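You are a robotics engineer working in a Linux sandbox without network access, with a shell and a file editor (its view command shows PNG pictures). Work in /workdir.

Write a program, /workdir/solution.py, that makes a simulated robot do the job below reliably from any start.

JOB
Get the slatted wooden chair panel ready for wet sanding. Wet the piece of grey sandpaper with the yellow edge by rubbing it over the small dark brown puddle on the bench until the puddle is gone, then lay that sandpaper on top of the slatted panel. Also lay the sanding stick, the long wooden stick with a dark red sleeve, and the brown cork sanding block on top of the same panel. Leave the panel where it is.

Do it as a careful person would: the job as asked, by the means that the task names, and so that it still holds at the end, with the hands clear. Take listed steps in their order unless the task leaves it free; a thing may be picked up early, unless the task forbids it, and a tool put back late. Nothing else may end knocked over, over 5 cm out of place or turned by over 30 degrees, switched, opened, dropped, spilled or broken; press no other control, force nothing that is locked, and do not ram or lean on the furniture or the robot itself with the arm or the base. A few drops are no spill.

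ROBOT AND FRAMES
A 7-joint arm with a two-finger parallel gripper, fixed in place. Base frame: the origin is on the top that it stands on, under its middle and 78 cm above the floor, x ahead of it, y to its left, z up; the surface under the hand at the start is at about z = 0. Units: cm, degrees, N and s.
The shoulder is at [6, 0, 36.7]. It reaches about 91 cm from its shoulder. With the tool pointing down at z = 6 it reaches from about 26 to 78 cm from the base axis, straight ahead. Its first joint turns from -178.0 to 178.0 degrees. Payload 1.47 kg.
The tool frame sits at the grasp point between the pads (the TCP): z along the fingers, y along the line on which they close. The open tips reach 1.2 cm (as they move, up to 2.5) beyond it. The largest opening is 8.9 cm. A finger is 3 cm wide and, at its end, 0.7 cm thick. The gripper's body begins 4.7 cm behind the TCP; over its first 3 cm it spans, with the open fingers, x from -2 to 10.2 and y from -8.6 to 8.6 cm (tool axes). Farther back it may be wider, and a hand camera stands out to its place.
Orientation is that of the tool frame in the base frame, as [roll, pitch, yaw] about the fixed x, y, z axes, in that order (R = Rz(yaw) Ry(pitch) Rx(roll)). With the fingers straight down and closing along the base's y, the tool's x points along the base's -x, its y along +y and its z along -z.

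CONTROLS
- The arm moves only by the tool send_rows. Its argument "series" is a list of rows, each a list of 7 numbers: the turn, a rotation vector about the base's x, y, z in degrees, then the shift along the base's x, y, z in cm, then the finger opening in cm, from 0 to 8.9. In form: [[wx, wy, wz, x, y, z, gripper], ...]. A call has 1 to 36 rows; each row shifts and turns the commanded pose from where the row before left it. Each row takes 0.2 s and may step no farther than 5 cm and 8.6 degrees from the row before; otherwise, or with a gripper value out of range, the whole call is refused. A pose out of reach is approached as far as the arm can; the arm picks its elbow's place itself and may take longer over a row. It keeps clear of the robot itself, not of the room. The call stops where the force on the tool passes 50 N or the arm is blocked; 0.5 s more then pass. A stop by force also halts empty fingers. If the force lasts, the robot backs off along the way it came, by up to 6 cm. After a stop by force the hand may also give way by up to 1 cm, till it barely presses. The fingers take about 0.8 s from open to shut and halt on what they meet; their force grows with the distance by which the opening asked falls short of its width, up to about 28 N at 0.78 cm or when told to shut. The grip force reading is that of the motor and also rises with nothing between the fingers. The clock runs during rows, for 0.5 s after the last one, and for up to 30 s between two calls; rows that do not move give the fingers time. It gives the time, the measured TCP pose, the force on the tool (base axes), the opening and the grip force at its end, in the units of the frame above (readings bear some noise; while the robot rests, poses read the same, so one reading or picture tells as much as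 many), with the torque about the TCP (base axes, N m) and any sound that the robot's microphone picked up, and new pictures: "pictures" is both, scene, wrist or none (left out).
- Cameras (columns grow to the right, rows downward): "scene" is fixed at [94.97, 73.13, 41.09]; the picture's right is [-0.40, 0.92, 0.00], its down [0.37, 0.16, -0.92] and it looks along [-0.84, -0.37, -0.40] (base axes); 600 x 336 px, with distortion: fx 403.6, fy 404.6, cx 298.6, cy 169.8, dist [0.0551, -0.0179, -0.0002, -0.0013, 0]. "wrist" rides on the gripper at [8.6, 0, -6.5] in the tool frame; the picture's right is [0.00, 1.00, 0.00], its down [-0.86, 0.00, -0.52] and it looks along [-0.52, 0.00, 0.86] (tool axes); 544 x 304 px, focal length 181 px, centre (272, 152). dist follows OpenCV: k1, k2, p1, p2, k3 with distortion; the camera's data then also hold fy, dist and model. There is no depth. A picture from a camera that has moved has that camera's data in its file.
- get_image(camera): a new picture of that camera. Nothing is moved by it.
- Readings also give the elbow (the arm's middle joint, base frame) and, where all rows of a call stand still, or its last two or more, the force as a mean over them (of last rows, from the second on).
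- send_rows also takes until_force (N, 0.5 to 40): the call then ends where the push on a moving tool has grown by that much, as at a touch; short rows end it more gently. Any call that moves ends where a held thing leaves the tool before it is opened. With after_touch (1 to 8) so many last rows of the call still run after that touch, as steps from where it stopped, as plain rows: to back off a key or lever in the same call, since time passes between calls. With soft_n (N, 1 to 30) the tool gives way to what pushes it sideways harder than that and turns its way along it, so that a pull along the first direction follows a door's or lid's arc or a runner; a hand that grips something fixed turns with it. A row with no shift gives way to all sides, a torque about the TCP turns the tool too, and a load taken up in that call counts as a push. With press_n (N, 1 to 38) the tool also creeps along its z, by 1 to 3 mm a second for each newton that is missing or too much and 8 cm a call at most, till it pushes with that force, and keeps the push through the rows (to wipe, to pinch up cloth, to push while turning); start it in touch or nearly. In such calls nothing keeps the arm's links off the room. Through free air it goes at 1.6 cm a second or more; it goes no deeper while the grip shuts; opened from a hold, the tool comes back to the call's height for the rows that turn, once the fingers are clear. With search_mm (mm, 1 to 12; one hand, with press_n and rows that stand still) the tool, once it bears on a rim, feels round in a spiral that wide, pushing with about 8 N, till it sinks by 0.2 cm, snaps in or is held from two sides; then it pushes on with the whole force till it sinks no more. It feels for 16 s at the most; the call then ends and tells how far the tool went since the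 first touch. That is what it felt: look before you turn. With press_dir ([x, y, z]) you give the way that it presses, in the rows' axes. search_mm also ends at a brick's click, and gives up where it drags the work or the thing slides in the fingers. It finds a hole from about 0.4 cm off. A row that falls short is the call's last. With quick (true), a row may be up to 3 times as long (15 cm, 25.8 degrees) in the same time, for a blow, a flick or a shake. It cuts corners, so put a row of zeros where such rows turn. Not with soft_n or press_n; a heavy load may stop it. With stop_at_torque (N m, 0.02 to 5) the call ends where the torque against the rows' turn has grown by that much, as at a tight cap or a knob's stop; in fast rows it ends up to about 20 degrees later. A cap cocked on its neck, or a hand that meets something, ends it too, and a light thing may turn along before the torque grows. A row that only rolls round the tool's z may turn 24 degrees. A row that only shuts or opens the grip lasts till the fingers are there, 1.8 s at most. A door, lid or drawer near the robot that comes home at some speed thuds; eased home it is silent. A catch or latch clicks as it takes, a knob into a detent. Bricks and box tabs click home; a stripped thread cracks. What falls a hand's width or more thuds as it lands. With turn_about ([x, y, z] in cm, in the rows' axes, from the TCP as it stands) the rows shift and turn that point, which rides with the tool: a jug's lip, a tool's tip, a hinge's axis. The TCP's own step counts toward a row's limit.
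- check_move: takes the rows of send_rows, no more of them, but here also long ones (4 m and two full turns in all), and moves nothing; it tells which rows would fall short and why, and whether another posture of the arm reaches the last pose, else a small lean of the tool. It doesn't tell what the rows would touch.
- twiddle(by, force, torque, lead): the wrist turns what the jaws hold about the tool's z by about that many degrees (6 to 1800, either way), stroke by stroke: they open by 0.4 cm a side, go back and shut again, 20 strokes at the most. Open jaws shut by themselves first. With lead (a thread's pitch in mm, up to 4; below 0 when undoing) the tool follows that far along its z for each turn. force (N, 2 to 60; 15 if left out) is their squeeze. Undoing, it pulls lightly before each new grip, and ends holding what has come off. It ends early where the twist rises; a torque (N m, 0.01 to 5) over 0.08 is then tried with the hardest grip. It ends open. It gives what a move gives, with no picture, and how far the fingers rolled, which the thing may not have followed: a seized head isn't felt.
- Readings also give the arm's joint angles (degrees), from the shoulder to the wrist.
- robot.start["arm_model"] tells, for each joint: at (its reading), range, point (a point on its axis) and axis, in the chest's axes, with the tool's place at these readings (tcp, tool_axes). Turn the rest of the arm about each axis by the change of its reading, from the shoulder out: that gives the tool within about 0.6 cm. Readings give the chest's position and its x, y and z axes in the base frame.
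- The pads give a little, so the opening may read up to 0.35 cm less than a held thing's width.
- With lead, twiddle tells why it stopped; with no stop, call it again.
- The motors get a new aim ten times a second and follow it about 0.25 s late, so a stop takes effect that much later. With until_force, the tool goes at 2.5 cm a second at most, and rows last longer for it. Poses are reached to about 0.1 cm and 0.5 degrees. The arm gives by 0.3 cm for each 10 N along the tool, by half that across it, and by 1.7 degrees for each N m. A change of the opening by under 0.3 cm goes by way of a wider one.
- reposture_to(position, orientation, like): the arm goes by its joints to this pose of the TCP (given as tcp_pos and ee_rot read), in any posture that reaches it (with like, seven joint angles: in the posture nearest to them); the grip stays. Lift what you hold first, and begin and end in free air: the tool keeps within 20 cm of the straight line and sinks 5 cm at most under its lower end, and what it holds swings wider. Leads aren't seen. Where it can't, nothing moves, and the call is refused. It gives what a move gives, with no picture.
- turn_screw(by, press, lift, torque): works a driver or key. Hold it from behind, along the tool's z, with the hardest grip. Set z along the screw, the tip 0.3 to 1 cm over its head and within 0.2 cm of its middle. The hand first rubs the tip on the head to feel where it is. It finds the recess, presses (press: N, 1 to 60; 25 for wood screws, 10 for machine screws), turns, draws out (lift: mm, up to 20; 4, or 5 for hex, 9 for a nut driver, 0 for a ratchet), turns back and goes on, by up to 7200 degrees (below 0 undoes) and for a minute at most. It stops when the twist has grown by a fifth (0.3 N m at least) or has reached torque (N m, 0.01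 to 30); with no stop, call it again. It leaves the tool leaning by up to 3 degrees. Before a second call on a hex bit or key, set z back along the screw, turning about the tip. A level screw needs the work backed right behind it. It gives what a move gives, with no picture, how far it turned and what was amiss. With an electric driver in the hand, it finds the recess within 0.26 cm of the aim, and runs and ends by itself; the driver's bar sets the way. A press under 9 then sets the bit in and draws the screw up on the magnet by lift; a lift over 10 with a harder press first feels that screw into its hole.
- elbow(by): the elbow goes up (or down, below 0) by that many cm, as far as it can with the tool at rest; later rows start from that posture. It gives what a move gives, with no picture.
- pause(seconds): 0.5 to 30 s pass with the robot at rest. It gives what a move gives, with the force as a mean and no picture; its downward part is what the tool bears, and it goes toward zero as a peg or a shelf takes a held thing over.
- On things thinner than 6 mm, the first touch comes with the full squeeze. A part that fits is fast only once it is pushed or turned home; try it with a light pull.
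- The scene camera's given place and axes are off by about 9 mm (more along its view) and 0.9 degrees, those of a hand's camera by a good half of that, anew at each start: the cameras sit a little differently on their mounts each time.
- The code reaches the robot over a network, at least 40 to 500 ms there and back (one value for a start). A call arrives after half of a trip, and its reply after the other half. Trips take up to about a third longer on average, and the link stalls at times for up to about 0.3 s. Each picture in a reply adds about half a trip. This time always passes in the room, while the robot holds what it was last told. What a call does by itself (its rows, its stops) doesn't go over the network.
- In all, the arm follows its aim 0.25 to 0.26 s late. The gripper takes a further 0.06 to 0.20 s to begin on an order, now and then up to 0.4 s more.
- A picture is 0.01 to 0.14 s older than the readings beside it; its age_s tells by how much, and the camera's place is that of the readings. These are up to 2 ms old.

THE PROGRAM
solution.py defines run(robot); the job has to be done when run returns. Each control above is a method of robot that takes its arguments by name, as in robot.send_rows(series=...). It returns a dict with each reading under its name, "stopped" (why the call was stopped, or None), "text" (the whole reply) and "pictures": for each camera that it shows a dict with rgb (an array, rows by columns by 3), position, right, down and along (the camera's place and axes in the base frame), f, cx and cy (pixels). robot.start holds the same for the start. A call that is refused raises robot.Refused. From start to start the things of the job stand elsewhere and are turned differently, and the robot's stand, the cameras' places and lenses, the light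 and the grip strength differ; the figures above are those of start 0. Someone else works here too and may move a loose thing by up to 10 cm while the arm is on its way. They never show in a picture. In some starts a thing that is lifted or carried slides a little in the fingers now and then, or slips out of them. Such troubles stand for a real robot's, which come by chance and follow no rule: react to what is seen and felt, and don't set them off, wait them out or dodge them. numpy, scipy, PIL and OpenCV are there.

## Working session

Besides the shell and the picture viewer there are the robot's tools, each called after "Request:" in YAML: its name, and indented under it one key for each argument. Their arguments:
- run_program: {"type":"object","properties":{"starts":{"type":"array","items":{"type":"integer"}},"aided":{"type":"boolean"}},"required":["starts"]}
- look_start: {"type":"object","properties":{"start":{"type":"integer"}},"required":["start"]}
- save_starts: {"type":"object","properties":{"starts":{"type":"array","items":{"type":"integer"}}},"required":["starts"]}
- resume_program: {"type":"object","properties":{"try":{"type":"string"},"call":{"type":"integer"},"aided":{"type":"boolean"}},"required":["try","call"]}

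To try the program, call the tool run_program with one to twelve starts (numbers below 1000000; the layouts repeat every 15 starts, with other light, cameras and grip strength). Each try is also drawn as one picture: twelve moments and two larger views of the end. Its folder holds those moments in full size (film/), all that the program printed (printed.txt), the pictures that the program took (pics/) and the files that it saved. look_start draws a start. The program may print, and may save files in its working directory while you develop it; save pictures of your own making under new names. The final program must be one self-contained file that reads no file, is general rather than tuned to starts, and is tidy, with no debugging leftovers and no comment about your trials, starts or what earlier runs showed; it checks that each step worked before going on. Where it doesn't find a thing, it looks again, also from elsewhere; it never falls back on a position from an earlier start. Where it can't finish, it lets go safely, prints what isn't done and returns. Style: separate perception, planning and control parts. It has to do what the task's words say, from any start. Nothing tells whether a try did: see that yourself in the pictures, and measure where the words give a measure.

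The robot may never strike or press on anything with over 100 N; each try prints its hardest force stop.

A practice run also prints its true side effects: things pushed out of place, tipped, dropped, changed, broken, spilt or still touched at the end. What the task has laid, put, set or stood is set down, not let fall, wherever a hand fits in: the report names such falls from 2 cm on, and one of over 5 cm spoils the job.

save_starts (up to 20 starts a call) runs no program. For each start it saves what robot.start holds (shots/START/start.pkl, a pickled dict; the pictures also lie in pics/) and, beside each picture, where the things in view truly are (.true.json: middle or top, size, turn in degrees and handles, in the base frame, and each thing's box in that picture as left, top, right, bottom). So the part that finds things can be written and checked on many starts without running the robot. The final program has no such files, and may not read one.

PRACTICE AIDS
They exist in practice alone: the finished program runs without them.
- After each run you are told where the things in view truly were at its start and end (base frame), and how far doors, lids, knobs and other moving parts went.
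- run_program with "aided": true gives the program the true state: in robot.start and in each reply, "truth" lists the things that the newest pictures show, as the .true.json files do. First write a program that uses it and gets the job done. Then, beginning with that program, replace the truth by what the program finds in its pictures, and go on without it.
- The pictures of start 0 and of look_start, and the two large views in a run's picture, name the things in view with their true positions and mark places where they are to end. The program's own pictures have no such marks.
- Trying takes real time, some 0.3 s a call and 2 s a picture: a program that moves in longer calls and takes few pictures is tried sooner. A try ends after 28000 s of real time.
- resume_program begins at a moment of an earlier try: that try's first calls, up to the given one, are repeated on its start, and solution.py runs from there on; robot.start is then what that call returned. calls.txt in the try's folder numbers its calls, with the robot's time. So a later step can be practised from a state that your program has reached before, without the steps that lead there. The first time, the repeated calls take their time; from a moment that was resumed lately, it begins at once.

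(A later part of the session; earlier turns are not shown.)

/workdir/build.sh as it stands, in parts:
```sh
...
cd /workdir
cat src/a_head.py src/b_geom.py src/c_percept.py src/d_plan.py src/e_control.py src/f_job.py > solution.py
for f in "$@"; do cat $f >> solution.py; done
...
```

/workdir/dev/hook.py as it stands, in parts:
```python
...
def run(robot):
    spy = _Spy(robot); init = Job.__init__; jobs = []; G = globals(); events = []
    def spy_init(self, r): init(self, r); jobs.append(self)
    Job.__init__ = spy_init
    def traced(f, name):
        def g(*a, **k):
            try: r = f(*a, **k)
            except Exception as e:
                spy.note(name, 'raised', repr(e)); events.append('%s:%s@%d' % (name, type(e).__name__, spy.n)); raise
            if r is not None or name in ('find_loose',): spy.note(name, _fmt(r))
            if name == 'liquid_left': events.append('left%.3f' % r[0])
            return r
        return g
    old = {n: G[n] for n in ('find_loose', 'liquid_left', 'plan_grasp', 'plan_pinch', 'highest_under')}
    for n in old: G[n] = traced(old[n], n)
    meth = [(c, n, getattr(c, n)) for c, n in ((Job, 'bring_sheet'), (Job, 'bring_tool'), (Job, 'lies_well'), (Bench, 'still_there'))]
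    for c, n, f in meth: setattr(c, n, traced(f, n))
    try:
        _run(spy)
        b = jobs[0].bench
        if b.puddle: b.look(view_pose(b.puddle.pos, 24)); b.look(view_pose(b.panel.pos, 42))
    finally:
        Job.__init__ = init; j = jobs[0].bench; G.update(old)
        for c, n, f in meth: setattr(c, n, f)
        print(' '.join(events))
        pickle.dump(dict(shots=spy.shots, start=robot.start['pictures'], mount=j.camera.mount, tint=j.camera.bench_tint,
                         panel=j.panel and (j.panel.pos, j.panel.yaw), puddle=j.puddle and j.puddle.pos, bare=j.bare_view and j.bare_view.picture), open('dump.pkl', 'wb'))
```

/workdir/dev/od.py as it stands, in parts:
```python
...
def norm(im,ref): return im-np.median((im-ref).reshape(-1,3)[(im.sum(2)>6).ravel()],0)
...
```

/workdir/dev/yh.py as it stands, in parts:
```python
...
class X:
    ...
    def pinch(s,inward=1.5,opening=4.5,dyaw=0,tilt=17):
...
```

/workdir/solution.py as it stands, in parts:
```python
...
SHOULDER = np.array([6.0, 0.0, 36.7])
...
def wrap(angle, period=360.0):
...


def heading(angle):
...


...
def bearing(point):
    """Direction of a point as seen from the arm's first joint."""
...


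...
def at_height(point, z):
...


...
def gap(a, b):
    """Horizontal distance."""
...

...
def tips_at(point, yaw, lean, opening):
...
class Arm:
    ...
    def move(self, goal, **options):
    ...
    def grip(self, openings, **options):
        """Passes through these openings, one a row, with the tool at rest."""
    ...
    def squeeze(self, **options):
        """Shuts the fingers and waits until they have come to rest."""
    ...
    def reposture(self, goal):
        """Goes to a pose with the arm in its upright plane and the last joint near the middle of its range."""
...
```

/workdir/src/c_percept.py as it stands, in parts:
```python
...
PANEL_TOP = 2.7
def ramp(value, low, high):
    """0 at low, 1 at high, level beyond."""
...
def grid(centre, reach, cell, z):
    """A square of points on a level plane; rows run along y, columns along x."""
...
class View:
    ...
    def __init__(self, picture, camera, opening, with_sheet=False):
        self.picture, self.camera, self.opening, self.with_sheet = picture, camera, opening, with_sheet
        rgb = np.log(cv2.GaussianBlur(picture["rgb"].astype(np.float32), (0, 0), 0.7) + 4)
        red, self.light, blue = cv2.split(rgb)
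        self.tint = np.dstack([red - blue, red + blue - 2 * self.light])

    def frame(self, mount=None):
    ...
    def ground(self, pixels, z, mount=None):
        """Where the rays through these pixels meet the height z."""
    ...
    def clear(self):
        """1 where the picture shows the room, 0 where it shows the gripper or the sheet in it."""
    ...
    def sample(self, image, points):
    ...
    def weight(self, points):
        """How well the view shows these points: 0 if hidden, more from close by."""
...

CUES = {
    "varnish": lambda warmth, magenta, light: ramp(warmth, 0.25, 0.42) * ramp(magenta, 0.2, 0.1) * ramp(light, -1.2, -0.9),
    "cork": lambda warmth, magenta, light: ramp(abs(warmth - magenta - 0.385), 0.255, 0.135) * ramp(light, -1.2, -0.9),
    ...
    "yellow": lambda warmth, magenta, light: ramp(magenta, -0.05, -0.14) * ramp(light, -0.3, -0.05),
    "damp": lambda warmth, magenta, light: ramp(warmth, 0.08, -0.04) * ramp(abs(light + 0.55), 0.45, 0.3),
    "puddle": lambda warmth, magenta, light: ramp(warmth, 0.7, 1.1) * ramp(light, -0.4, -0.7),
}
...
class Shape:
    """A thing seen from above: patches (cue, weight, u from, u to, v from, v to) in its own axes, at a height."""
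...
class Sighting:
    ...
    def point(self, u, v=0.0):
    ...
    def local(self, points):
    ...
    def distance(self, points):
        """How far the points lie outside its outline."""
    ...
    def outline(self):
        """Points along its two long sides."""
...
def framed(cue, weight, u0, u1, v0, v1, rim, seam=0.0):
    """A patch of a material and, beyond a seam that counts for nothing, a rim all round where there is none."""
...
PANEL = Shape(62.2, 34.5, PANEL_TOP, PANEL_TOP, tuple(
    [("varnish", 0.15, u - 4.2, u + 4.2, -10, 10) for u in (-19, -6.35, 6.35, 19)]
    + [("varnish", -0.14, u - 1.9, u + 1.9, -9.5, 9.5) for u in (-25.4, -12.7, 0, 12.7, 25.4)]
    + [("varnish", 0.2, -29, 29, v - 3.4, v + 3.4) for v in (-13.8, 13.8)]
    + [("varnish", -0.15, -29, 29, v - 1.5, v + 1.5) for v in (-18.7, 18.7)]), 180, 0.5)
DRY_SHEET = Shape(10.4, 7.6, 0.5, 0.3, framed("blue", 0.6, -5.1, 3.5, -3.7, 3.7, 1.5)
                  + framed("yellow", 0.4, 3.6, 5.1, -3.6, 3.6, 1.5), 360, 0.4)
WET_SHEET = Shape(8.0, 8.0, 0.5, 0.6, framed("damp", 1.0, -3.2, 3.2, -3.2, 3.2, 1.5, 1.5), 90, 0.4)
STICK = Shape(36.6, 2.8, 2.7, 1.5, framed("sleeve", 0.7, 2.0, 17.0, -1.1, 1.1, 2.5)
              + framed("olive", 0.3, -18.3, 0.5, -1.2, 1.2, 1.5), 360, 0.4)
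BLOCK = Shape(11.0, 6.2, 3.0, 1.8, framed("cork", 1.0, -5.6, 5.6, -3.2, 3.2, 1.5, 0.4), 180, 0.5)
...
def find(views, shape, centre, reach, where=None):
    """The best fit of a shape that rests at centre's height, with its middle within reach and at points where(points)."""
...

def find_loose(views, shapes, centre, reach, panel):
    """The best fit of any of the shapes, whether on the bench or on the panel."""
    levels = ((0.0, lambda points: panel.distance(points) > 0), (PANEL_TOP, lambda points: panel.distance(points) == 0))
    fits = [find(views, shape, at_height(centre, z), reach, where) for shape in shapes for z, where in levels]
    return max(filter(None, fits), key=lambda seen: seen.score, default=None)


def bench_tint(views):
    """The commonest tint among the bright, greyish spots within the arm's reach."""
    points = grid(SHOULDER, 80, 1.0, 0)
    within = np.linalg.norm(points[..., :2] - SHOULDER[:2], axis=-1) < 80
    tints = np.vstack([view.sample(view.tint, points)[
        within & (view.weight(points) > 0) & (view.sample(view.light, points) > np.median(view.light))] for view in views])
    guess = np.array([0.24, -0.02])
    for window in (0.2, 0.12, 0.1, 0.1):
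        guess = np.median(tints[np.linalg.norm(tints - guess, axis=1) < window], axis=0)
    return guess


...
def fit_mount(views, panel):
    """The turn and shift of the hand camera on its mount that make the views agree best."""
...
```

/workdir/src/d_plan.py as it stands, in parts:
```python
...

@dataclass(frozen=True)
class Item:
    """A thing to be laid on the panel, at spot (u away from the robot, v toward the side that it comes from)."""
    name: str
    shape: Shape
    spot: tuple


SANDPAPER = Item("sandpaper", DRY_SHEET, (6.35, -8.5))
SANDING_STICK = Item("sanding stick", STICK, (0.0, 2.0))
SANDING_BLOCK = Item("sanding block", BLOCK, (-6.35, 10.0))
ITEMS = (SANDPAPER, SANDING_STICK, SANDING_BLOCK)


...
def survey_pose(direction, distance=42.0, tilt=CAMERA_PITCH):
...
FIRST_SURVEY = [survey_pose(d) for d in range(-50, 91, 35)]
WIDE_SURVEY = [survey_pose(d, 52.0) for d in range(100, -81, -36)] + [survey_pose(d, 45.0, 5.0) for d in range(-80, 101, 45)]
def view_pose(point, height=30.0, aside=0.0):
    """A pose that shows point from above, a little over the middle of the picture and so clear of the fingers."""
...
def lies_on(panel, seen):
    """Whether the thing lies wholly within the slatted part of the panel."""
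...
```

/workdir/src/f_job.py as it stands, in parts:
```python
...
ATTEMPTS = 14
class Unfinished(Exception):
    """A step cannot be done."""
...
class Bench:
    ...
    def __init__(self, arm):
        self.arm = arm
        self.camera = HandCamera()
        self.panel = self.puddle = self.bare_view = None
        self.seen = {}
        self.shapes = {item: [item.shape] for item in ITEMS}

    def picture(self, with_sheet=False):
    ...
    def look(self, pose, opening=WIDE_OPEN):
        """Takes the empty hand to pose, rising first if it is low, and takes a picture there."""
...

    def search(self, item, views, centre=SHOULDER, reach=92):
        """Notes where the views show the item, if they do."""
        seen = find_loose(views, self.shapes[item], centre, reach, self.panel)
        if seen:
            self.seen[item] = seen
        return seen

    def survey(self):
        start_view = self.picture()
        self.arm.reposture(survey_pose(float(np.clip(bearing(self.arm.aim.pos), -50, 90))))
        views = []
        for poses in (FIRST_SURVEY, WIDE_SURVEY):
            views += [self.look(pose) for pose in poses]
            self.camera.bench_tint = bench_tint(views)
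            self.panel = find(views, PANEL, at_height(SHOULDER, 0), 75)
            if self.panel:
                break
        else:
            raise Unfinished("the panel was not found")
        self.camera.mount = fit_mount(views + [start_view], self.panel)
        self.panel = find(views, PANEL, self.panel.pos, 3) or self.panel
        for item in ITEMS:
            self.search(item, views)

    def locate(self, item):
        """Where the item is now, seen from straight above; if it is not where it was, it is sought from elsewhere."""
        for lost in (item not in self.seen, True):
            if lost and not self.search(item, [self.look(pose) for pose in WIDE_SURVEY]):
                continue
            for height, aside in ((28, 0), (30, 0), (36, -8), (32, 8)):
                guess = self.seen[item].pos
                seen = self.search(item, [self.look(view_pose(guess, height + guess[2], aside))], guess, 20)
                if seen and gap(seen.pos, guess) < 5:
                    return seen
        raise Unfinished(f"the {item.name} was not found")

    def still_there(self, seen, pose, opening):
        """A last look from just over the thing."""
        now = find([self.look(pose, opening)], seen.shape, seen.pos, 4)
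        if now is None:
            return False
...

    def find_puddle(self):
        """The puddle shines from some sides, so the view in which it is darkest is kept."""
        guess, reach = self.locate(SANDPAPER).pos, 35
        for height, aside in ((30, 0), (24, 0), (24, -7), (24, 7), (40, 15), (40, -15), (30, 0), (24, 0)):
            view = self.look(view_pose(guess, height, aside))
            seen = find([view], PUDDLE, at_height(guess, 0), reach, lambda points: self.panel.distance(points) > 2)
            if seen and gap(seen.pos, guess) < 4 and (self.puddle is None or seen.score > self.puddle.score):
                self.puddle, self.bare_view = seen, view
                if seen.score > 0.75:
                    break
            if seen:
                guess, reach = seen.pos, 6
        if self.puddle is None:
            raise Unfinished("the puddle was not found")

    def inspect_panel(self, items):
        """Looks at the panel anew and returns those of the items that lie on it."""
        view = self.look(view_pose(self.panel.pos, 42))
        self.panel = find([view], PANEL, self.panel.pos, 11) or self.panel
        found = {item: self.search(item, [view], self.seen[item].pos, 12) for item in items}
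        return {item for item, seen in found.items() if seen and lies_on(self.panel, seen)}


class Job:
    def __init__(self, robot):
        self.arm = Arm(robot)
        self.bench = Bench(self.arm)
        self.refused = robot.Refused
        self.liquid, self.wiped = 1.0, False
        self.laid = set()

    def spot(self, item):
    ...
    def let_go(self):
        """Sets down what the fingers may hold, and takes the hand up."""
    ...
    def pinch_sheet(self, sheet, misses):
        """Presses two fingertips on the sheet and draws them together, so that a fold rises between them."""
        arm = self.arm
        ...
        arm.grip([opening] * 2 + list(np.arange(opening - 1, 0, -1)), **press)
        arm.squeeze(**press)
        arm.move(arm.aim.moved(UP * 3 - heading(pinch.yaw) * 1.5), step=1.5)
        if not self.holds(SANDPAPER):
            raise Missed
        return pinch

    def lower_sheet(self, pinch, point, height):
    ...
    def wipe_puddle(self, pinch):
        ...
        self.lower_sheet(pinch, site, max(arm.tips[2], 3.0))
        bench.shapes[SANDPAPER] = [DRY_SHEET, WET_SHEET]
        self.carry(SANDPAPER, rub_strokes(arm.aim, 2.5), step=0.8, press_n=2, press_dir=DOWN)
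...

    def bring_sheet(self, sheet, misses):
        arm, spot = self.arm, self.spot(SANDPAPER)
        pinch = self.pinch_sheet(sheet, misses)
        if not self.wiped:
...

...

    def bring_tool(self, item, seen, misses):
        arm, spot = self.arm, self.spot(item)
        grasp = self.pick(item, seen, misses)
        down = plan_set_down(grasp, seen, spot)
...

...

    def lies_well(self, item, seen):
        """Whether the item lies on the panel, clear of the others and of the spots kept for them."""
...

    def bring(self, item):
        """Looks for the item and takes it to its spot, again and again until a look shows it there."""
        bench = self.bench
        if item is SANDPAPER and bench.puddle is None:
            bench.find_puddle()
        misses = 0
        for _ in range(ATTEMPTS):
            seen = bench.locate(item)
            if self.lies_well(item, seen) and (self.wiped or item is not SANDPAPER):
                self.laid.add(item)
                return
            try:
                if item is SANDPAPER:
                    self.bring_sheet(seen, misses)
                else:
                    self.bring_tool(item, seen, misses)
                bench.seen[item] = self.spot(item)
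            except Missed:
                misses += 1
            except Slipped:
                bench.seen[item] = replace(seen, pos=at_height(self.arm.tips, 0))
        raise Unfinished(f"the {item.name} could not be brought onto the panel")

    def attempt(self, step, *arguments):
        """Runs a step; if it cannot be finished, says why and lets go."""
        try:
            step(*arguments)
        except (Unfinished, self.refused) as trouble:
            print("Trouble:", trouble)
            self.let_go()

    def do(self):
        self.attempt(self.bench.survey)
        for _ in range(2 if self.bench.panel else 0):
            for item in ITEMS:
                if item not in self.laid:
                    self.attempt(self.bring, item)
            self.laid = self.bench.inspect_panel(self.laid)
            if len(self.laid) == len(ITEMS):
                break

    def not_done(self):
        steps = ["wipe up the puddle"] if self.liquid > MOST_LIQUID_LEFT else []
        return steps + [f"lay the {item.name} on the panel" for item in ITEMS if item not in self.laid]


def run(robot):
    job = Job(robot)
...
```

View /workdir/tmp/b.png

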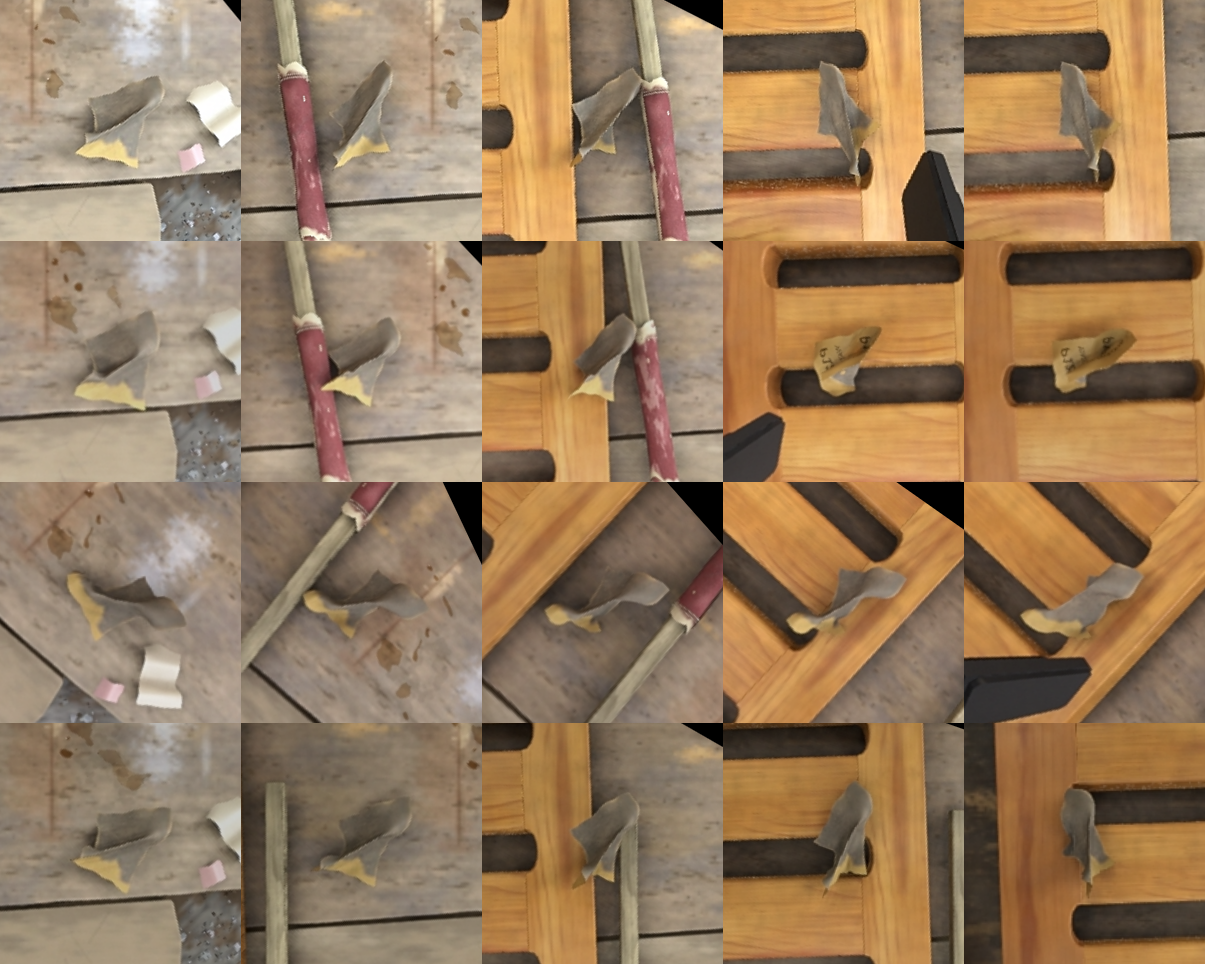

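View /workdir/tmp/a.png

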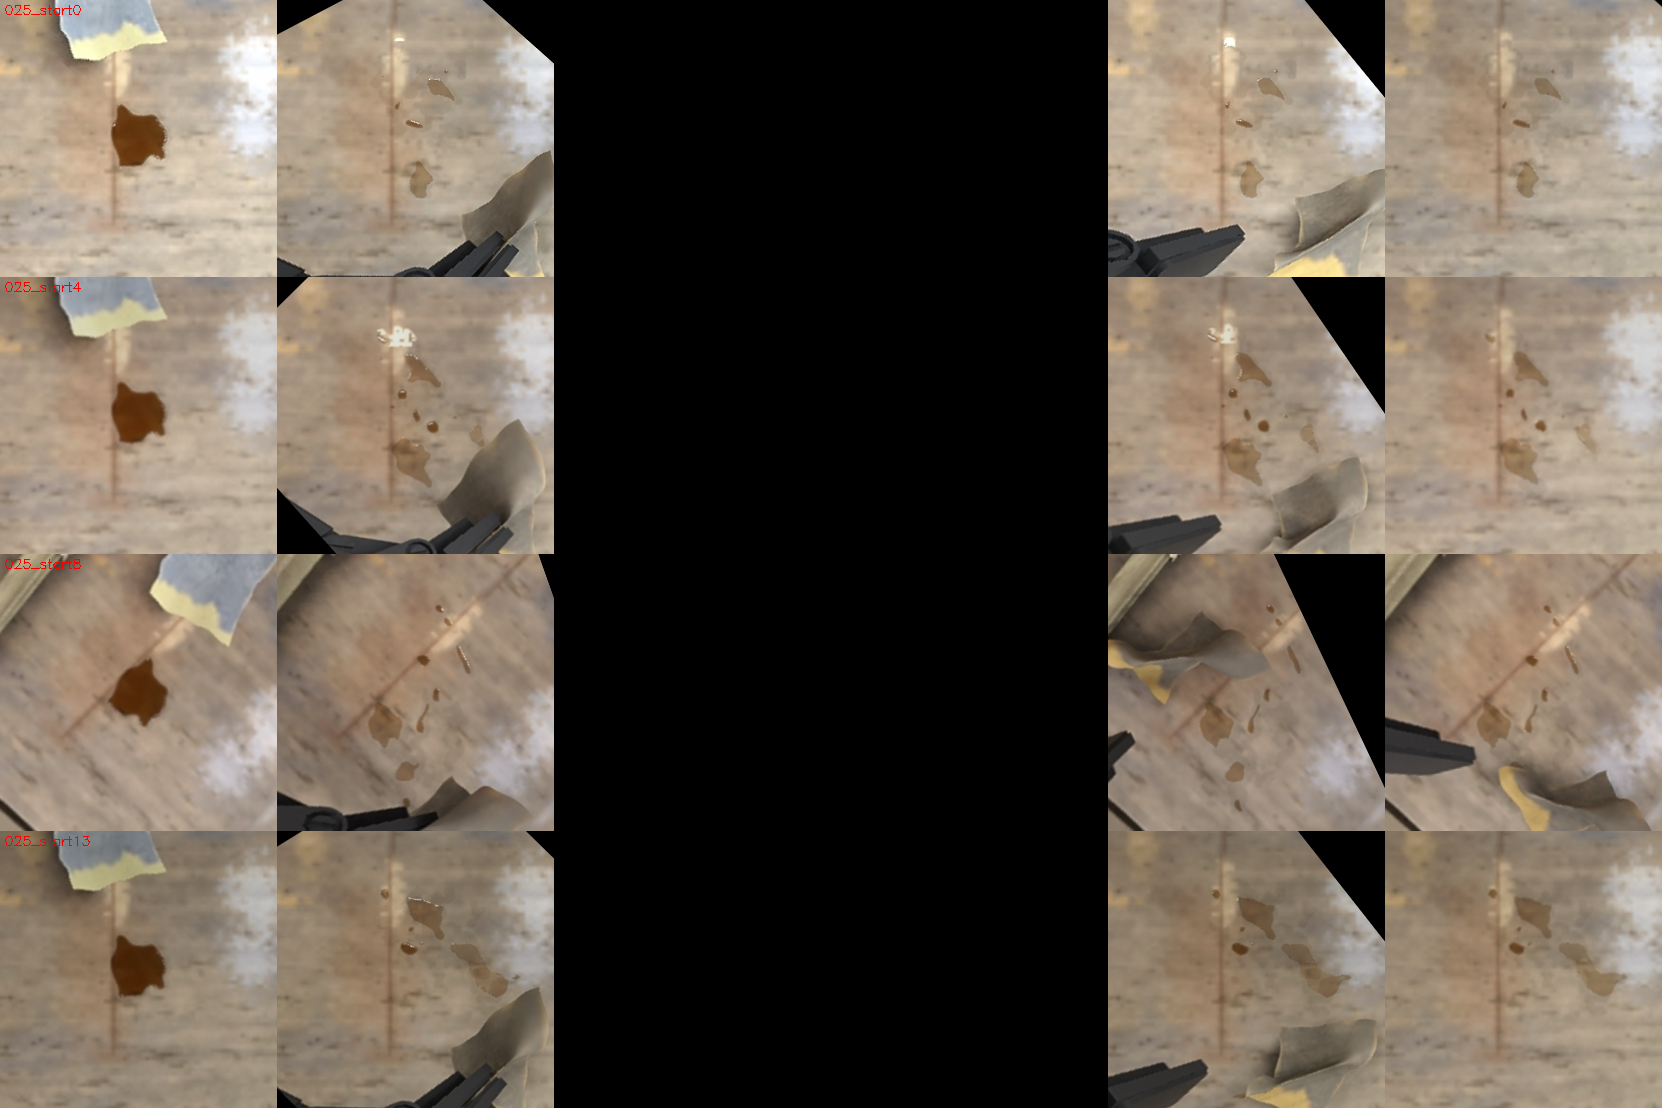

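```bash
cd /workdir; python3 - <<'E'
p='src/c_percept.py'; s=open(p).read()
s=s.replace('''        red, self.light, blue = cv2.split(rgb)
        self.tint = np.dstack([red - blue, red + blue - 2 * self.light])
''','''        self.red, self.light, blue = cv2.split(rgb)
        self.tint = np.dstack([self.red - blue, self.red + blue - 2 * self.light])
''')
s=s.replace('''CUES = {
''','''class Change:
    """What has grown darker between two views from the same pose, which share their shine and their shadows."""

    def __init__(self, earlier, later):
        rows, columns = np.indices(later.red.shape)
        loss = earlier.sample(earlier.red, later.ground(np.dstack([columns, rows]), 0.0)) - later.red
        self.darker = ramp(loss - np.median(loss), 0.06, 0.18) * earlier.clear()
        self.sample, self.weight = later.sample, later.weight

    def cue(self, _):
        return self.darker


CUES = {
''')
s=s.replace('''    "damp": lambda warmth, magenta, light: ramp(warmth, 0.08, -0.04) * ramp(abs(light + 0.55), 0.45, 0.3),
''','')
s=s.replace('''WET_SHEET = Shape(8.0, 8.0, 0.5, 0.6, framed("damp", 1.0, -3.2, 3.2, -3.2, 3.2, 1.5, 1.5), 90, 0.4)
''','''CREASED_SHEET = Shape(10.0, 5.0, 3.0, 1.2, framed("blue", 0.7, -4.5, 2.0, -1.7, 1.7, 1.5, 1.5)
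                      + framed("yellow", 0.3, 2.8, 4.8, -1.5, 1.5, 1.5, 1.0), 360, 0.45)
WET_SHEET = Shape(8.0, 5.0, 3.0, 1.2, framed("darker", 1.0, -3.2, 3.2, -2.0, 2.0, 2.0, 1.0), 180, 0.35)
''')
old=s[s.index('def find_loose('):s.index('def bench_tint(')]
new='''def find_loose(views, shape, centre, reach, panel, others=()):
    """The best fit of a shape, whether on the bench or on the panel, with its middle well off the others."""
    def resting_at(z):
        return lambda points: np.all([(panel.distance(points) == 0) == (z > 0)]
                                     + [other.distance(points) > 2.5 for other in others], axis=0)

    fits = [find(views, shape, at_height(centre, z), reach, resting_at(z)) for z in (0.0, PANEL_TOP)]
    return max(filter(None, fits), key=lambda seen: seen.score, default=None)


'''
s=s.replace(old,new); open(p,'w').write(s)

p='src/d_plan.py'; s=open(p).read()
old=s[s.index('@dataclass(frozen=True)\nclass Item'):s.index('ITEMS = (')]
new='''@dataclass(frozen=True)
class Item:
    """A thing to be laid on the panel, within leeway of spot (u away from the robot, v toward the puddle)."""
    name: str
    shape: Shape
    spot: tuple
    leeway: float


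SANDPAPER = Item("sandpaper", DRY_SHEET, (6.35, -8.5), 4.0)
SANDING_STICK = Item("sanding stick", STICK, (0.0, 2.0), 2.0)
SANDING_BLOCK = Item("sanding block", BLOCK, (-6.35, 10.0), 2.5)
'''
s=s.replace(old,new); open(p,'w').write(s)

p='src/f_job.py'; s=open(p).read()
s=s.replace('''        self.seen = {}
        self.shapes = {item: [item.shape] for item in ITEMS}
''','''        self.survey_views = []
        self.seen = {}
        self.sheet_shapes = [DRY_SHEET]
''')
old=s[s.index('    def search(self'):s.index('    def find_puddle(')]
new='''    def search(self, item, views, centre=SHOULDER, reach=92):
        """Notes where the views show the item, if they do."""
        for shape in self.sheet_shapes if item is SANDPAPER else [item.shape]:
            seen = find_loose(views, shape, centre, reach, self.panel)
            if seen:
                self.seen[item] = seen
                return seen
        return None

    def survey(self):
        start_view = self.picture()
        self.arm.reposture(survey_pose(float(np.clip(bearing(self.arm.aim.pos), -50, 90))))
        for poses in (FIRST_SURVEY, WIDE_SURVEY):
            self.survey_views += [(pose, self.look(pose)) for pose in poses]
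            views = [view for _, view in self.survey_views]
            self.camera.bench_tint = bench_tint(views)
            self.panel = find(views, PANEL, at_height(SHOULDER, 0), 75)
            if self.panel:
                break
        else:
            raise Unfinished("the panel was not found")
        self.camera.mount = fit_mount(views + [start_view], self.panel)
        self.panel = find(views, PANEL, self.panel.pos, 3) or self.panel
        for item in ITEMS:
            self.search(item, views)

    def refit_panel(self):
        self.panel = find([self.look(view_pose(self.panel.pos, 42))], PANEL, self.panel.pos, 11) or self.panel

    def locate(self, item):
        """Where the item is now, seen from straight above; if it is not where it was, it is sought from elsewhere."""
        if item is SANDPAPER and WET_SHEET in self.sheet_shapes:
            return self.locate_wet_sheet()
        for lost in (item not in self.seen, True):
            if lost and not self.search(item, [self.look(pose) for pose in WIDE_SURVEY]):
                continue
            for height, aside in ((28, 0), (30, 0), (36, -8), (32, 8)):
                guess = self.seen[item].pos
                seen = self.search(item, [self.look(view_pose(guess, height + guess[2], aside))], guess, 20)
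                if seen and gap(seen.pos, guess) < 5:
                    return seen
        raise Unfinished(f"the {item.name} was not found")

    def locate_wet_sheet(self):
        """Wet, the sheet has the colour of the bench, so it is sought as a change since the survey."""
        guess = self.seen[SANDPAPER].pos
        around = grid(guess, 8, 2, guess[2])
        others = [seen for item, seen in self.seen.items() if item is not SANDPAPER and seen.pos[2] > 0]
        ranked = sorted(self.survey_views, key=lambda pair: -np.mean(pair[1].weight(around) ** 0.25))
        for reach, (pose, earlier) in zip((18, 18, 30, 30), ranked[:3] + ranked):
            seen = find_loose([Change(earlier, self.look(pose))], WET_SHEET, guess, reach, self.panel, others)
            if seen:
                self.seen[SANDPAPER] = seen
                return seen
        raise Unfinished("the wet sandpaper was not found")

    def still_there(self, seen, pose, opening):
        """A last look from just over the thing."""
        view = self.look(pose, opening)
        if seen.shape in (CREASED_SHEET, WET_SHEET):
            return True
        now = find([view], seen.shape, seen.pos, 4)
        if now is None:
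            return False
        along, across = seen.local(now.pos)
        return abs(along) < 2.0 and abs(across) < 0.8 and abs(wrap(now.yaw - seen.yaw, 180)) < 12

'''
s=s.replace(old,new)
old=s[s.index('    def inspect_panel('):s.index('class Job:')]
s=s.replace('\n'+old,'\n\n')
s=s.replace('''        arm.squeeze(**press)
        arm.move(arm.aim''','''        arm.squeeze(**press)
        self.bench.sheet_shapes.append(CREASED_SHEET)
        if arm.width > 1.5:
            arm.grip([opening] * 2)
            raise Missed
        arm.move(arm.aim''')
s=s.replace("bench.shapes[SANDPAPER] = [DRY_SHEET, WET_SHEET]","bench.sheet_shapes = [WET_SHEET]")
old=s[s.index('    def lies_well('):s.index('    def not_done(')]
new='''    def bring(self, item):
        """Looks for the item and takes it to its spot, until a look shows it there.  Tells whether it was handled."""
        bench = self.bench
        if item is SANDPAPER and bench.puddle is None:
            bench.find_puddle()
        misses = 0
        for attempt in range(ATTEMPTS):
            self.laid[item] = False
            seen, spot = bench.locate(item), self.spot(item)
            self.laid[item] = lies_on(bench.panel, seen)
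            if spot.distance(seen.outline()).max() < item.leeway and (self.wiped or item is not SANDPAPER):
                return attempt > 0
            try:
                if item is SANDPAPER:
                    self.bring_sheet(seen, spot, misses)
                else:
                    self.bring_tool(item, seen, spot, misses)
                bench.seen[item] = spot
            except Missed:
                misses += 1
            except Slipped:
                bench.seen[item] = replace(seen, pos=at_height(self.arm.tips, 0))
        raise Unfinished(f"the {item.name} could not be brought to its spot")

    def attempt(self, step, *arguments):
        """Runs a step; if it cannot be finished, says why and lets go."""
        try:
            return step(*arguments)
        except (Unfinished, self.refused) as trouble:
            print("Trouble:", trouble)
            self.let_go()
            return None

    def do(self):
        """Goes through the items until a round finds nothing left to handle."""
        self.bench.survey()
        for _ in range(3):
            if not any([self.attempt(self.bring, item) for item in ITEMS]):
                break
            self.bench.refit_panel()

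'''
s=s.replace(old,new)
s=s.replace("self.laid = set()","self.laid = dict.fromkeys(ITEMS, False)")
s=s.replace("for item in ITEMS if item not in self.laid]\n\n\ndef run","for item in ITEMS if not self.laid[item]]\n\n\ndef run")
s=s.replace('''    def bring_sheet(self, sheet, misses):
        arm, spot = self.arm, self.spot(SANDPAPER)
''','''    def bring_sheet(self, sheet, spot, misses):
        arm = self.arm
''')
s=s.replace('''    def bring_tool(self, item, seen, misses):
        arm, spot = self.arm, self.spot(item)
''','''    def bring_tool(self, item, seen, spot, misses):
        arm = self.arm
''')
open(p,'w').write(s)
E
sed -i "s/(Job, 'lies_well'), //" dev/hook.py
cat > dev/dropsheet.py <<'E'

_lower = Job.lower_sheet
DROPS = [0.02, 0.25, 0.3, 0.35]; DRY = [0.3]
def _drop(self, pinch, point, height):
    L = DROPS if point[2] > 1 else DRY
    if L:
        t = L.pop(0); arm = self.arm
        goal = arm.tips + t * (point - arm.tips); yaw = bearing(goal)
        arm.move(tips_at(at_height(goal, height), yaw, heading(yaw) * np.linalg.norm(pinch.lean), 0), step=3)
        arm.grip([3.0] * 5); arm.grip([0.0] * 3)
        raise Slipped
    return _lower(self, pinch, point, height)
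Job.lower_sheet = _drop
E
./build.sh dev/dropsheet.py dev/hook.py; python3 -m pyflakes solution.py 2>/dev/null | head
```

```text
(no output)
```

Request:
run_program:
  starts: [1,5,8,13]
  aided: true

```text
start 1: the program ran to its end; ended at 1065 s after 559 calls; force stops 0; side effects: none; picture: runs/026_start1/film.png
truly, at the start (base frame, cm): grey sandpaper middle [49.0, 63.6, 0.2], its own corners [[51.4, 70.0, 0.4], [44.2, 67.3, 0.2], [46.9, 57.9, 1.1], [54.2, 59.6, 0.0]], 100% lying open; slatted chair panel middle [10.0, 45.8, 1.4], turned 92.0 degrees; sanding stick middle [36.2, 50.7, 1.4], turned -80.0 degrees; sanding block middle [39.0, 19.6, 1.5], turned -146.0 degrees
truly, at the end (base frame, cm): grey sandpaper middle [-1.3, 48.9, 3.8], its own corners [[-2.3, 54.8, 3.4], [-2.3, 48.3, 4.5], [-1.8, 43.6, 5.4], [-2.6, 50.0, 5.8]], 38% lying open; slatted chair panel middle [9.6, 45.7, 1.4], turned 91.0 degrees; sanding stick middle [11.5, 47.1, 4.1], turned -88.0 degrees; sanding block middle [20.4, 40.0, 4.2], turned -88.0 degrees
Trouble: the sandpaper could not be brought to its spot
Trouble: the sandpaper could not be brought to its spot
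Done.
bring_sheet:Slipped@30 left0.086 left0.028 bring_sheet:Slipped@75 bring_sheet:Slipped@89 bring_sheet:Slipped@103 bring_sheet:Missed@114 bring_sheet:Missed@125 bring_sheet:Missed@136 bring_sheet:Missed@147 bring_sheet:Missed@158 bring_sheet:Missed@169 bring_sheet:Missed@180 bring_sheet:Missed@191 bring_sheet:Missed@202 bring_sheet:Missed@213 bring_sheet:Missed@264 bring_sheet:Missed@275 bring_sheet:Missed@285 bring_sheet:Slipped@299 bring_sheet:Missed@310 bring_sheet:Missed@321 bring_sheet:Missed@332 bring_sheet:Missed@343 bring_sheet:Missed@354 bring_sheet:Missed@365 bring_sheet:Missed@376 bring_sheet:Missed@488 bring_sheet:Missed@499 bring_sheet:Missed@509 bring_sheet:Missed@519 bring_sheet:Missed@529

start 5: the program ran to its end; ended at 384 s after 185 calls; force stops 0; side effects: none; picture: runs/026_start5/film.png
truly, at the start (base frame, cm): grey sandpaper middle [59.0, 63.6, 0.2], its own corners [[61.4, 70.0, 0.4], [54.2, 67.3, 0.2], [56.9, 57.9, 1.1], [64.2, 59.6, 0.0]], 100% lying open; slatted chair panel middle [20.0, 45.8, 1.4], turned 92.0 degrees; sanding stick middle [48.5, 53.3, 1.4], turned 101.0 degrees; sanding block middle [52.9, 24.0, 1.5], turned 154.0 degrees
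truly, at the end (base frame, cm): grey sandpaper middle [12.2, 50.5, 4.1], its own corners [[11.2, 56.4, 3.8], [10.6, 49.2, 2.7], [13.2, 45.2, 3.6], [15.2, 51.4, 2.7]], 38% lying open; slatted chair panel middle [20.0, 45.8, 1.4], turned 92.0 degrees; sanding stick middle [22.3, 45.3, 4.1], turned 92.0 degrees; sanding block middle [30.4, 40.0, 4.2], turned -88.0 degrees
Done.
bring_sheet:Slipped@30 left0.012 bring_sheet:Slipped@59 bring_sheet:Slipped@72 bring_sheet:Slipped@85 bring_sheet:Slipped@99 bring_sheet:Missed@110 bring_tool:Slipped@140

start 8: the program ran to its end; ended at 381 s after 172 calls; force stops 0; side effects: none; picture: runs/026_start8/film.png
truly, at the start (base frame, cm): grey sandpaper middle [62.0, 28.0, 0.2], its own corners [[68.2, 30.9, 0.4], [61.2, 34.1, 0.2], [56.4, 25.5, 1.1], [62.8, 21.5, 0.0]], 100% lying open; slatted chair panel middle [21.7, 43.0, 1.4], turned 47.0 degrees; sanding stick middle [48.5, 28.5, 1.4], turned 51.0 degrees; sanding block middle [24.5, 8.0, 1.5], turned -94.0 degrees; crumpled sandpaper scrap middle [58.3, -0.4, 0.4], its own corners [[59.9, 0.0, 0.1], [57.7, 1.1, 0.0], [56.6, -0.9, 0.0], [59.1, -1.8, 0.1]], 100% lying open; crumpled paper scrap middle [63.6, 0.9, 0.6], its own corners [[65.8, 3.4, 0.3], [61.9, 4.2, 0.4], [61.4, -2.0, 0.0], [66.0, -2.4, 0.1]], 100% lying open
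truly, at the end (base frame, cm): grey sandpaper middle [20.5, 54.6, 4.8], its own corners [[22.1, 59.6, 8.2], [18.4, 56.8, 2.7], [20.4, 50.8, 6.2], [23.1, 54.1, 3.3]], 37% lying open; slatted chair panel middle [21.7, 43.0, 1.4], turned 47.0 degrees; sanding stick middle [23.0, 40.9, 4.1], turned 48.0 degrees; sanding block middle [25.1, 31.4, 4.2], turned -133.0 degrees
Done.
bring_sheet:Slipped@29 bring_sheet:Missed@34 bring_sheet:Missed@39 left0.068 bring_sheet:Slipped@68 bring_sheet:Slipped@81 bring_sheet:Slipped@95 bring_sheet:Slipped@109

start 13: the program ran to its end; ended at 392 s after 173 calls; force stops 0; side effects: none; picture: runs/026_start13/film.png
truly, at the start (base frame, cm): grey sandpaper middle [54.0, 63.6, 0.2], its own corners [[56.4, 70.0, 0.4], [49.2, 67.3, 0.2], [51.9, 57.9, 1.1], [59.2, 59.6, 0.0]], 100% lying open; slatted chair panel middle [15.0, 45.8, 1.4], turned 92.0 degrees; sanding stick middle [36.2, 32.8, 1.4], turned -90.0 degrees; sanding block middle [47.7, 20.9, 1.5], turned 37.0 degrees
truly, at the end (base frame, cm): grey sandpaper middle [7.3, 51.7, 3.4], its own corners [[11.5, 53.2, 4.1], [5.2, 50.9, 4.3], [4.5, 47.2, 2.9], [10.2, 50.9, 3.3]], 44% lying open; slatted chair panel middle [15.0, 45.8, 1.4], turned 92.0 degrees; sanding stick middle [17.6, 46.5, 4.1], turned -89.0 degrees; sanding block middle [25.6, 39.7, 4.2], turned 92.0 degrees
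Done.
bring_sheet:Slipped@30 left0.056 bring_sheet:Slipped@59 bring_sheet:Slipped@72 bring_sheet:Slipped@85 bring_sheet:Slipped@99 bring_sheet:Missed@110
```

```bash
cd /workdir; for s in 1 5 8 13; do echo == $s; grep -A1 -E "paper\[" runs/026_start$s/log.txt | grep -B1 find_loose | grep -v '^--' | sed -E 's/^([0-9]+) .*(paper\[[^]]*\]).*/\1 \2/' | paste - - | grep -E "L8|L10|None" | head -34; done; sed -n '/^103 /,/^137 /p' runs/026_start1/log.txt | cut -c1-170
```

```text
== 1
11 paper[49.0, 63.6, 0.2]	   # find_loose L10 [48.8 63.4  0. ] y284 s0.71
13 paper[49.0, 63.6, 0.2]	   # find_loose L10 [49.  63.5  0. ] y285 s0.76
19 paper[49.0, 63.6, 0.2]	   # find_loose L10 [48.8 63.5  0. ] y285 s0.76
33 paper[49.6, 58.9, 0.7]	   # find_loose L10 [49.6 59.5  0. ] y268 s0.62
78 paper[57.6, 41.2, 1.2]	   # find_loose L8 [56.9 42.1  0. ] y2 s0.78
92 paper[42.8, 43.7, 1.2]	   # find_loose L8 [42.  44.6  0. ] y21 s0.79
106 paper[29.2, 44.9, 3.9]	   # find_loose L8 [29.3 34.3  0. ] y75 s0.67
117 paper[29.2, 44.9, 3.9]	   # find_loose L8 [29.4 34.6  0. ] y77 s0.66
128 paper[29.2, 44.9, 3.9]	   # find_loose L8 [29.3 34.5  0. ] y77 s0.68
139 paper[29.2, 44.7, 3.8]	   # find_loose L8 [29.3 36.6  0. ] y100 s0.76
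150 paper[28.9, 44.9, 3.7]	   # find_loose L8 [29.3 36.5  0. ] y102 s0.75
161 paper[28.9, 44.9, 3.7]	   # find_loose L8 [29.3 36.8  0. ] y100 s0.76
172 paper[28.3, 44.9, 3.5]	   # find_loose L8 [29.3 36.9  0. ] y100 s0.68
183 paper[28.3, 44.9, 3.5]	   # find_loose L8 [29.3 37.1  0. ] y100 s0.70
194 paper[28.3, 44.9, 3.5]	   # find_loose L8 [29.3 37.1  0. ] y100 s0.71
205 paper[28.2, 45.0, 3.5]	   # find_loose L8 [29.3 37.2  0. ] y98 s0.68
254 paper[9.1, 41.3, 3.6]	   # find_loose L8 [17.6 31.4  2.7] y159 s0.59
267 paper[9.1, 41.3, 3.6]	   # find_loose L8 [17.1 31.4  2.7] y159 s0.56
278 paper[9.1, 41.3, 3.6]	   # find_loose L8 [16.7 31.5  2.7] y161 s0.58
288 paper[8.9, 41.4, 3.6]	   # find_loose L8 [ 4.5 43.4  2.7] y122 s0.54
302 paper[4.4, 44.1, 3.5]	   # find_loose L8 [ 8.1 30.5  2.7] y122 s0.73
313 paper[4.4, 44.1, 3.5]	   # find_loose L8 [ 7.6 30.8  2.7] y133 s0.66
324 paper[4.4, 44.1, 3.5]	   # find_loose L8 [ 7.7 30.8  2.7] y134 s0.69
335 paper[4.4, 44.1, 3.5]	   # find_loose L8 [ 7.7 30.8  2.7] y134 s0.72
346 paper[4.4, 44.1, 3.5]	   # find_loose L8 [ 8.2 30.8  2.7] y134 s0.72
357 paper[4.5, 43.9, 3.6]	   # find_loose L8 [ 8.4 30.8  2.7] y134 s0.72
368 paper[4.5, 43.8, 3.6]	   # find_loose L8 [ 8.9 31.   2.7] y133 s0.64
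379 paper[4.5, 43.7, 3.6]	   # find_loose L8 [ 5.2 40.3  2.7] y174 s0.60
397 paper[-0.4, 56.3, 3.7]	   # find_loose L8 [ 0.6 61.1  2.7] y21 s0.76
413 paper[-1.5, 48.2, 3.7]	   # find_loose L8 [ 1.8 62.1  2.7] y36 s0.71
450 paper[-1.8, 48.1, 3.7]	   # find_loose L8 [-3.7 50.4  2.7] y66 s0.66
465 paper[1.5, 51.1, 3.8]	   # find_loose L8 [ 4.5 54.4  2.7] y45 s0.47
480 paper[-1.3, 48.9, 3.8]	   # find_loose L8 [ 7.5 61.8  2.7] y2 s0.48
491 paper[-1.3, 48.9, 3.8]	   # find_loose L8 [ 7.6 51.9  2.7] y75 s0.58
== 5
11 paper[59.0, 63.6, 0.2]	   # find_loose L10 [59.  63.6  0. ] y285 s0.75
13 paper[59.0, 63.6, 0.2]	   # find_loose L10 [58.8 63.6  0. ] y285 s0.82
19 paper[59.0, 63.6, 0.2]	   # find_loose L10 [59.  63.6  0. ] y285 s0.81
33 paper[55.9, 56.7, 1.2]	   # find_loose L10 [55.4 57.7  0. ] y281 s0.59
62 paper[66.7, 41.3, 0.9]	   # find_loose L8 [68.  42.4  0. ] y48 s0.83
75 paper[53.4, 43.6, 2.4]	   # find_loose L8 [54.  44.9  0. ] y172 s0.84
88 paper[40.0, 45.6, 2.0]	   # find_loose L8 [40.3 47.2  0. ] y13 s0.63
102 paper[29.5, 44.9, 3.7]	   # find_loose L8 [46.3 41.4  0. ] y118 s0.58
113 paper[29.5, 44.9, 3.7]	   # find_loose L8 [29.5 47.4  2.7] y14 s0.58
129 paper[12.2, 50.5, 4.1]	   # find_loose L8 [11.6 51.2  2.7] y102 s0.78
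177 paper[12.2, 50.5, 4.1]	   # find_loose L8 [11.7 51.5  2.7] y100 s0.61
== 8
11 paper[62.0, 28.0, 0.2]	   # find_loose L10 [61.8 28.   0. ] y239 s0.78
13 paper[62.0, 28.0, 0.2]	   # find_loose L10 [61.8 28.2  0. ] y241 s0.82
19 paper[62.0, 28.0, 0.2]	   # find_loose L10 [61.8 28.2  0. ] y241 s0.82
32 paper[60.0, 24.3, 1.5]	   # find_loose L10 [61.  25.2  0. ] y267 s0.55
37 paper[60.0, 24.3, 1.5]	   # find_loose L10 [60.6 25.2  0. ] y267 s0.50
42 paper[60.0, 24.3, 1.5]	   # find_loose L10 [60.8 25.3  0. ] y268 s0.46
71 paper[58.8, 9.2, 1.8]	   # find_loose L8 [59.9 10.   0. ] y131 s0.72
84 paper[48.9, 20.5, 2.0]	   # find_loose L8 [48.8 22.1  0. ] y159 s0.75
98 paper[39.6, 32.1, 2.0]	   # find_loose L8 [38.8 31.9  0. ] y61 s0.70
112 paper[31.6, 41.0, 4.6]	   # find_loose L8 [30.9 41.5  2.7] y172 s0.79
128 paper[20.5, 54.6, 4.8]	   # find_loose L8 [19.8 54.1  2.7] y104 s0.87
164 paper[20.5, 54.6, 4.8]	   # find_loose L8 [19.8 53.6  2.7] y106 s0.80
== 13
11 paper[54.0, 63.6, 0.2]	   # find_loose L10 [54.  63.5  0. ] y284 s0.76
13 paper[54.0, 63.6, 0.2]	   # find_loose L10 [54.  63.5  0. ] y285 s0.81
19 paper[54.0, 63.6, 0.2]	   # find_loose L10 [54.  63.5  0. ] y285 s0.81
33 paper[54.2, 59.0, 0.7]	   # find_loose L10 [54.3 60.1  0. ] y256 s0.56
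62 paper[60.4, 43.4, 1.2]	   # find_loose L8 [62.3 44.7  0. ] y52 s0.85
75 paper[46.3, 43.1, 1.6]	   # find_loose L8 [47.4 44.4  0. ] y47 s0.76
88 paper[34.1, 45.7, 3.6]	   # find_loose L8 [33.5 44.1  0. ] y156 s0.64
102 paper[24.8, 42.4, 3.7]	   # find_loose L8 [24.7 41.7  2.7] y172 s0.82
113 paper[24.1, 42.5, 3.8]	   # find_loose L8 [23.9 41.5  2.7] y168 s0.81
129 paper[7.3, 51.7, 3.4]	   # find_loose L8 [ 6.9 51.7  2.7] y41 s0.85
165 paper[7.3, 51.7, 3.4]	   # find_loose L8 [ 6.4 51.2  2.7] y45 s0.76
103 t267.8 g/bring_sheet/_drop/grip p[28.82, 45.59, 8.76] F[-0.9, -0.9, -0.4] w0.0 g20.6   
   # bring_sheet raised Slipped()
104 t268.8 bring/locate/locate_wet_sheet/look p[28.8, 45.58, 12.59] F[0.2, 0.5, 1.0] w0.0 g21.1   
105 t271.0 bring/locate/locate_wet_sheet/look p[29.96, 33.99, 37.57] F[-0.6, 0.0, -0.5] w8.88 g0.0   
106 t271.8 locate/locate_wet_sheet/look/grip p[29.97, 34.02, 37.57] F[0.3, 0.6, 0.0] w8.88 g0.0   paper[29.2, 44.9, 3.9] stick[29.7, 50.2, 1.4]y-83 t180 block[39.0, 19.6,
   # find_loose L8 [29.3 34.3  0. ] y75 s0.67
   # plan_pinch pose[28.9 33.7  2.7] y56 l17
107 t275.1 pinch_sheet/g/still_there/look p[26.25, 30.09, 9.38] F[0.3, 1.1, -0.2] w4.43 g0.2   
108 t275.9 g/still_there/look/grip p[26.27, 30.11, 9.41] F[0.8, -0.2, -0.3] w4.43 g0.1   paper[29.2, 44.9, 3.9] stick[29.7, 50.2, 1.4]y-83 t180 block[39.0, 19.6, 1.5]y-14
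   # still_there True
109 t277.1 bring/g/bring_sheet/pinch_sheet p[28.59, 33.68, 5.78] F[-0.3, 0.4, 0.0] w4.43 g0.1   
110 t278.4 g/bring_sheet/pinch_sheet/touch_down p[28.59, 33.68, 5.38] F[0.0, -0.8, 0.3] w4.43 g0.1 in row 3: the force on the tool changed by as much as was aske  
111 t281.0 g/bring_sheet/pinch_sheet/grip p[28.46, 33.76, 5.51] F[-2.1, -0.1, 9.4] w0.49 g0.5   
112 t282.4 bring_sheet/pinch_sheet/squeeze/grip p[28.65, 33.63, 5.05] F[3.0, 0.9, 1.2] w0.0 g21.0   
113 t283.6 bring_sheet/pinch_sheet/squeeze/grip p[28.71, 33.63, 4.7] F[4.2, -0.2, 3.8] w0.0 g21.6   
114 t284.8 bring/g/bring_sheet/pinch_sheet p[27.62, 32.51, 7.6] F[-0.7, 0.5, 0.0] w0.0 g20.5   
   # bring_sheet raised Missed()
115 t286.1 bring/locate/locate_wet_sheet/look p[27.8, 32.28, 13.04] F[0.2, 0.3, 0.3] w0.0 g21.0   
116 t288.3 bring/locate/locate_wet_sheet/look p[29.85, 34.34, 37.87] F[-0.2, 0.3, -0.4] w8.88 g0.1   
117 t289.1 locate/locate_wet_sheet/look/grip p[29.82, 34.35, 37.83] F[0.7, -0.4, -0.2] w8.88 g0.0   paper[29.2, 44.9, 3.9] stick[29.7, 50.2, 1.4]y-83 t180 block[39.0, 19.
   # find_loose L8 [29.4 34.6  0. ] y77 s0.66
   # plan_pinch pose[29.4 34.6  2.6] y56 l17
118 t291.9 pinch_sheet/g/still_there/look p[26.97, 31.37, 9.61] F[0.7, 0.4, 0.0] w5.01 g0.0   
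119 t292.7 g/still_there/look/grip p[26.96, 31.41, 9.66] F[0.3, 0.1, 0.0] w5.01 g0.0   paper[29.2, 44.9, 3.9] stick[29.7, 50.2, 1.4]y-83 t180 block[39.0, 19.6, 1.5]y-146 
   # still_there True
120 t293.8 bring/g/bring_sheet/pinch_sheet p[29.26, 34.79, 5.98] F[-0.5, -0.3, -0.1] w5.01 g0.1   
121 t295.3 g/bring_sheet/pinch_sheet/touch_down p[29.28, 34.69, 5.31] F[0.0, 0.8, -0.1] w5.01 g0.2 in row 4: the force on the tool changed by as much as was aske  
122 t297.9 g/bring_sheet/pinch_sheet/grip p[29.31, 34.7, 5.22] F[-0.7, 1.3, -0.4] w1.02 g0.1   
123 t299.5 bring_sheet/pinch_sheet/squeeze/grip p[29.31, 34.73, 4.47] F[-2.1, -1.8, 8.4] w0.0 g18.8   
124 t300.7 bring_sheet/pinch_sheet/squeeze/grip p[29.31, 34.73, 4.47] F[-2.0, -3.4, 10.2] w0.0 g19.0   
125 t301.9 bring/g/bring_sheet/pinch_sheet p[28.36, 33.51, 7.18] F[0.6, -0.1, 0.8] w0.0 g19.5   
   # bring_sheet raised Missed()
126 t303.1 bring/locate/locate_wet_sheet/look p[28.36, 33.58, 12.79] F[-0.3, 0.5, 0.6] w0.0 g19.7   
127 t305.9 bring/locate/locate_wet_sheet/look p[30.1, 34.25, 38.07] F[-0.1, -0.8, 0.2] w8.89 g0.0   
128 t306.7 locate/locate_wet_sheet/look/grip p[30.1, 34.25, 38.03] F[0.7, -0.1, 0.1] w8.89 g0.1   paper[29.2, 44.9, 3.9] stick[29.8, 50.2, 1.4]y-83 t180 block[39.0, 19.6,
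   # find_loose L8 [29.3 34.5  0. ] y77 s0.68
   # plan_pinch pose[28.9 33.9  2.5] y56 l17
129 t310.1 pinch_sheet/g/still_there/look p[26.43, 30.32, 9.02] F[-0.7, -0.3, -0.3] w5.49 g0.0   
130 t310.9 g/still_there/look/grip p[26.43, 30.3, 9.04] F[0.9, -0.6, 0.2] w5.49 g0.1   paper[29.2, 44.9, 3.9] stick[29.8, 50.2, 1.4]y-83 t180 block[39.0, 19.6, 1.5]y-146 
   # still_there True
131 t311.9 bring/g/bring_sheet/pinch_sheet p[28.85, 33.78, 5.48] F[-0.1, 1.1, 0.4] w5.49 g0.1   
132 t313.2 g/bring_sheet/pinch_sheet/touch_down p[28.92, 33.81, 5.26] F[-0.3, 0.0, 0.5] w5.49 g0.1 in row 3: the force on the tool changed by as much as was aske  
133 t316.4 g/bring_sheet/pinch_sheet/grip p[28.92, 33.76, 4.82] F[-0.3, 0.7, 0.5] w0.44 g0.0   
134 t317.8 bring_sheet/pinch_sheet/squeeze/grip p[29.06, 33.78, 3.27] F[2.2, 0.3, 2.1] w0.02 g20.7   
135 t319.0 bring_sheet/pinch_sheet/squeeze/grip p[29.15, 33.8, 2.76] F[2.8, -0.3, 5.9] w0.02 g20.9   
136 t320.4 bring/g/bring_sheet/pinch_sheet p[28.07, 32.6, 5.65] F[-0.1, 0.0, 0.6] w0.02 g21.2   
   # bring_sheet raised Missed()
137 t321.4 bring/locate/locate_wet_sheet/look p[28.05, 32.72, 12.86] F[-0.4, 0.6, -0.2] w0.02 g21.1   
```

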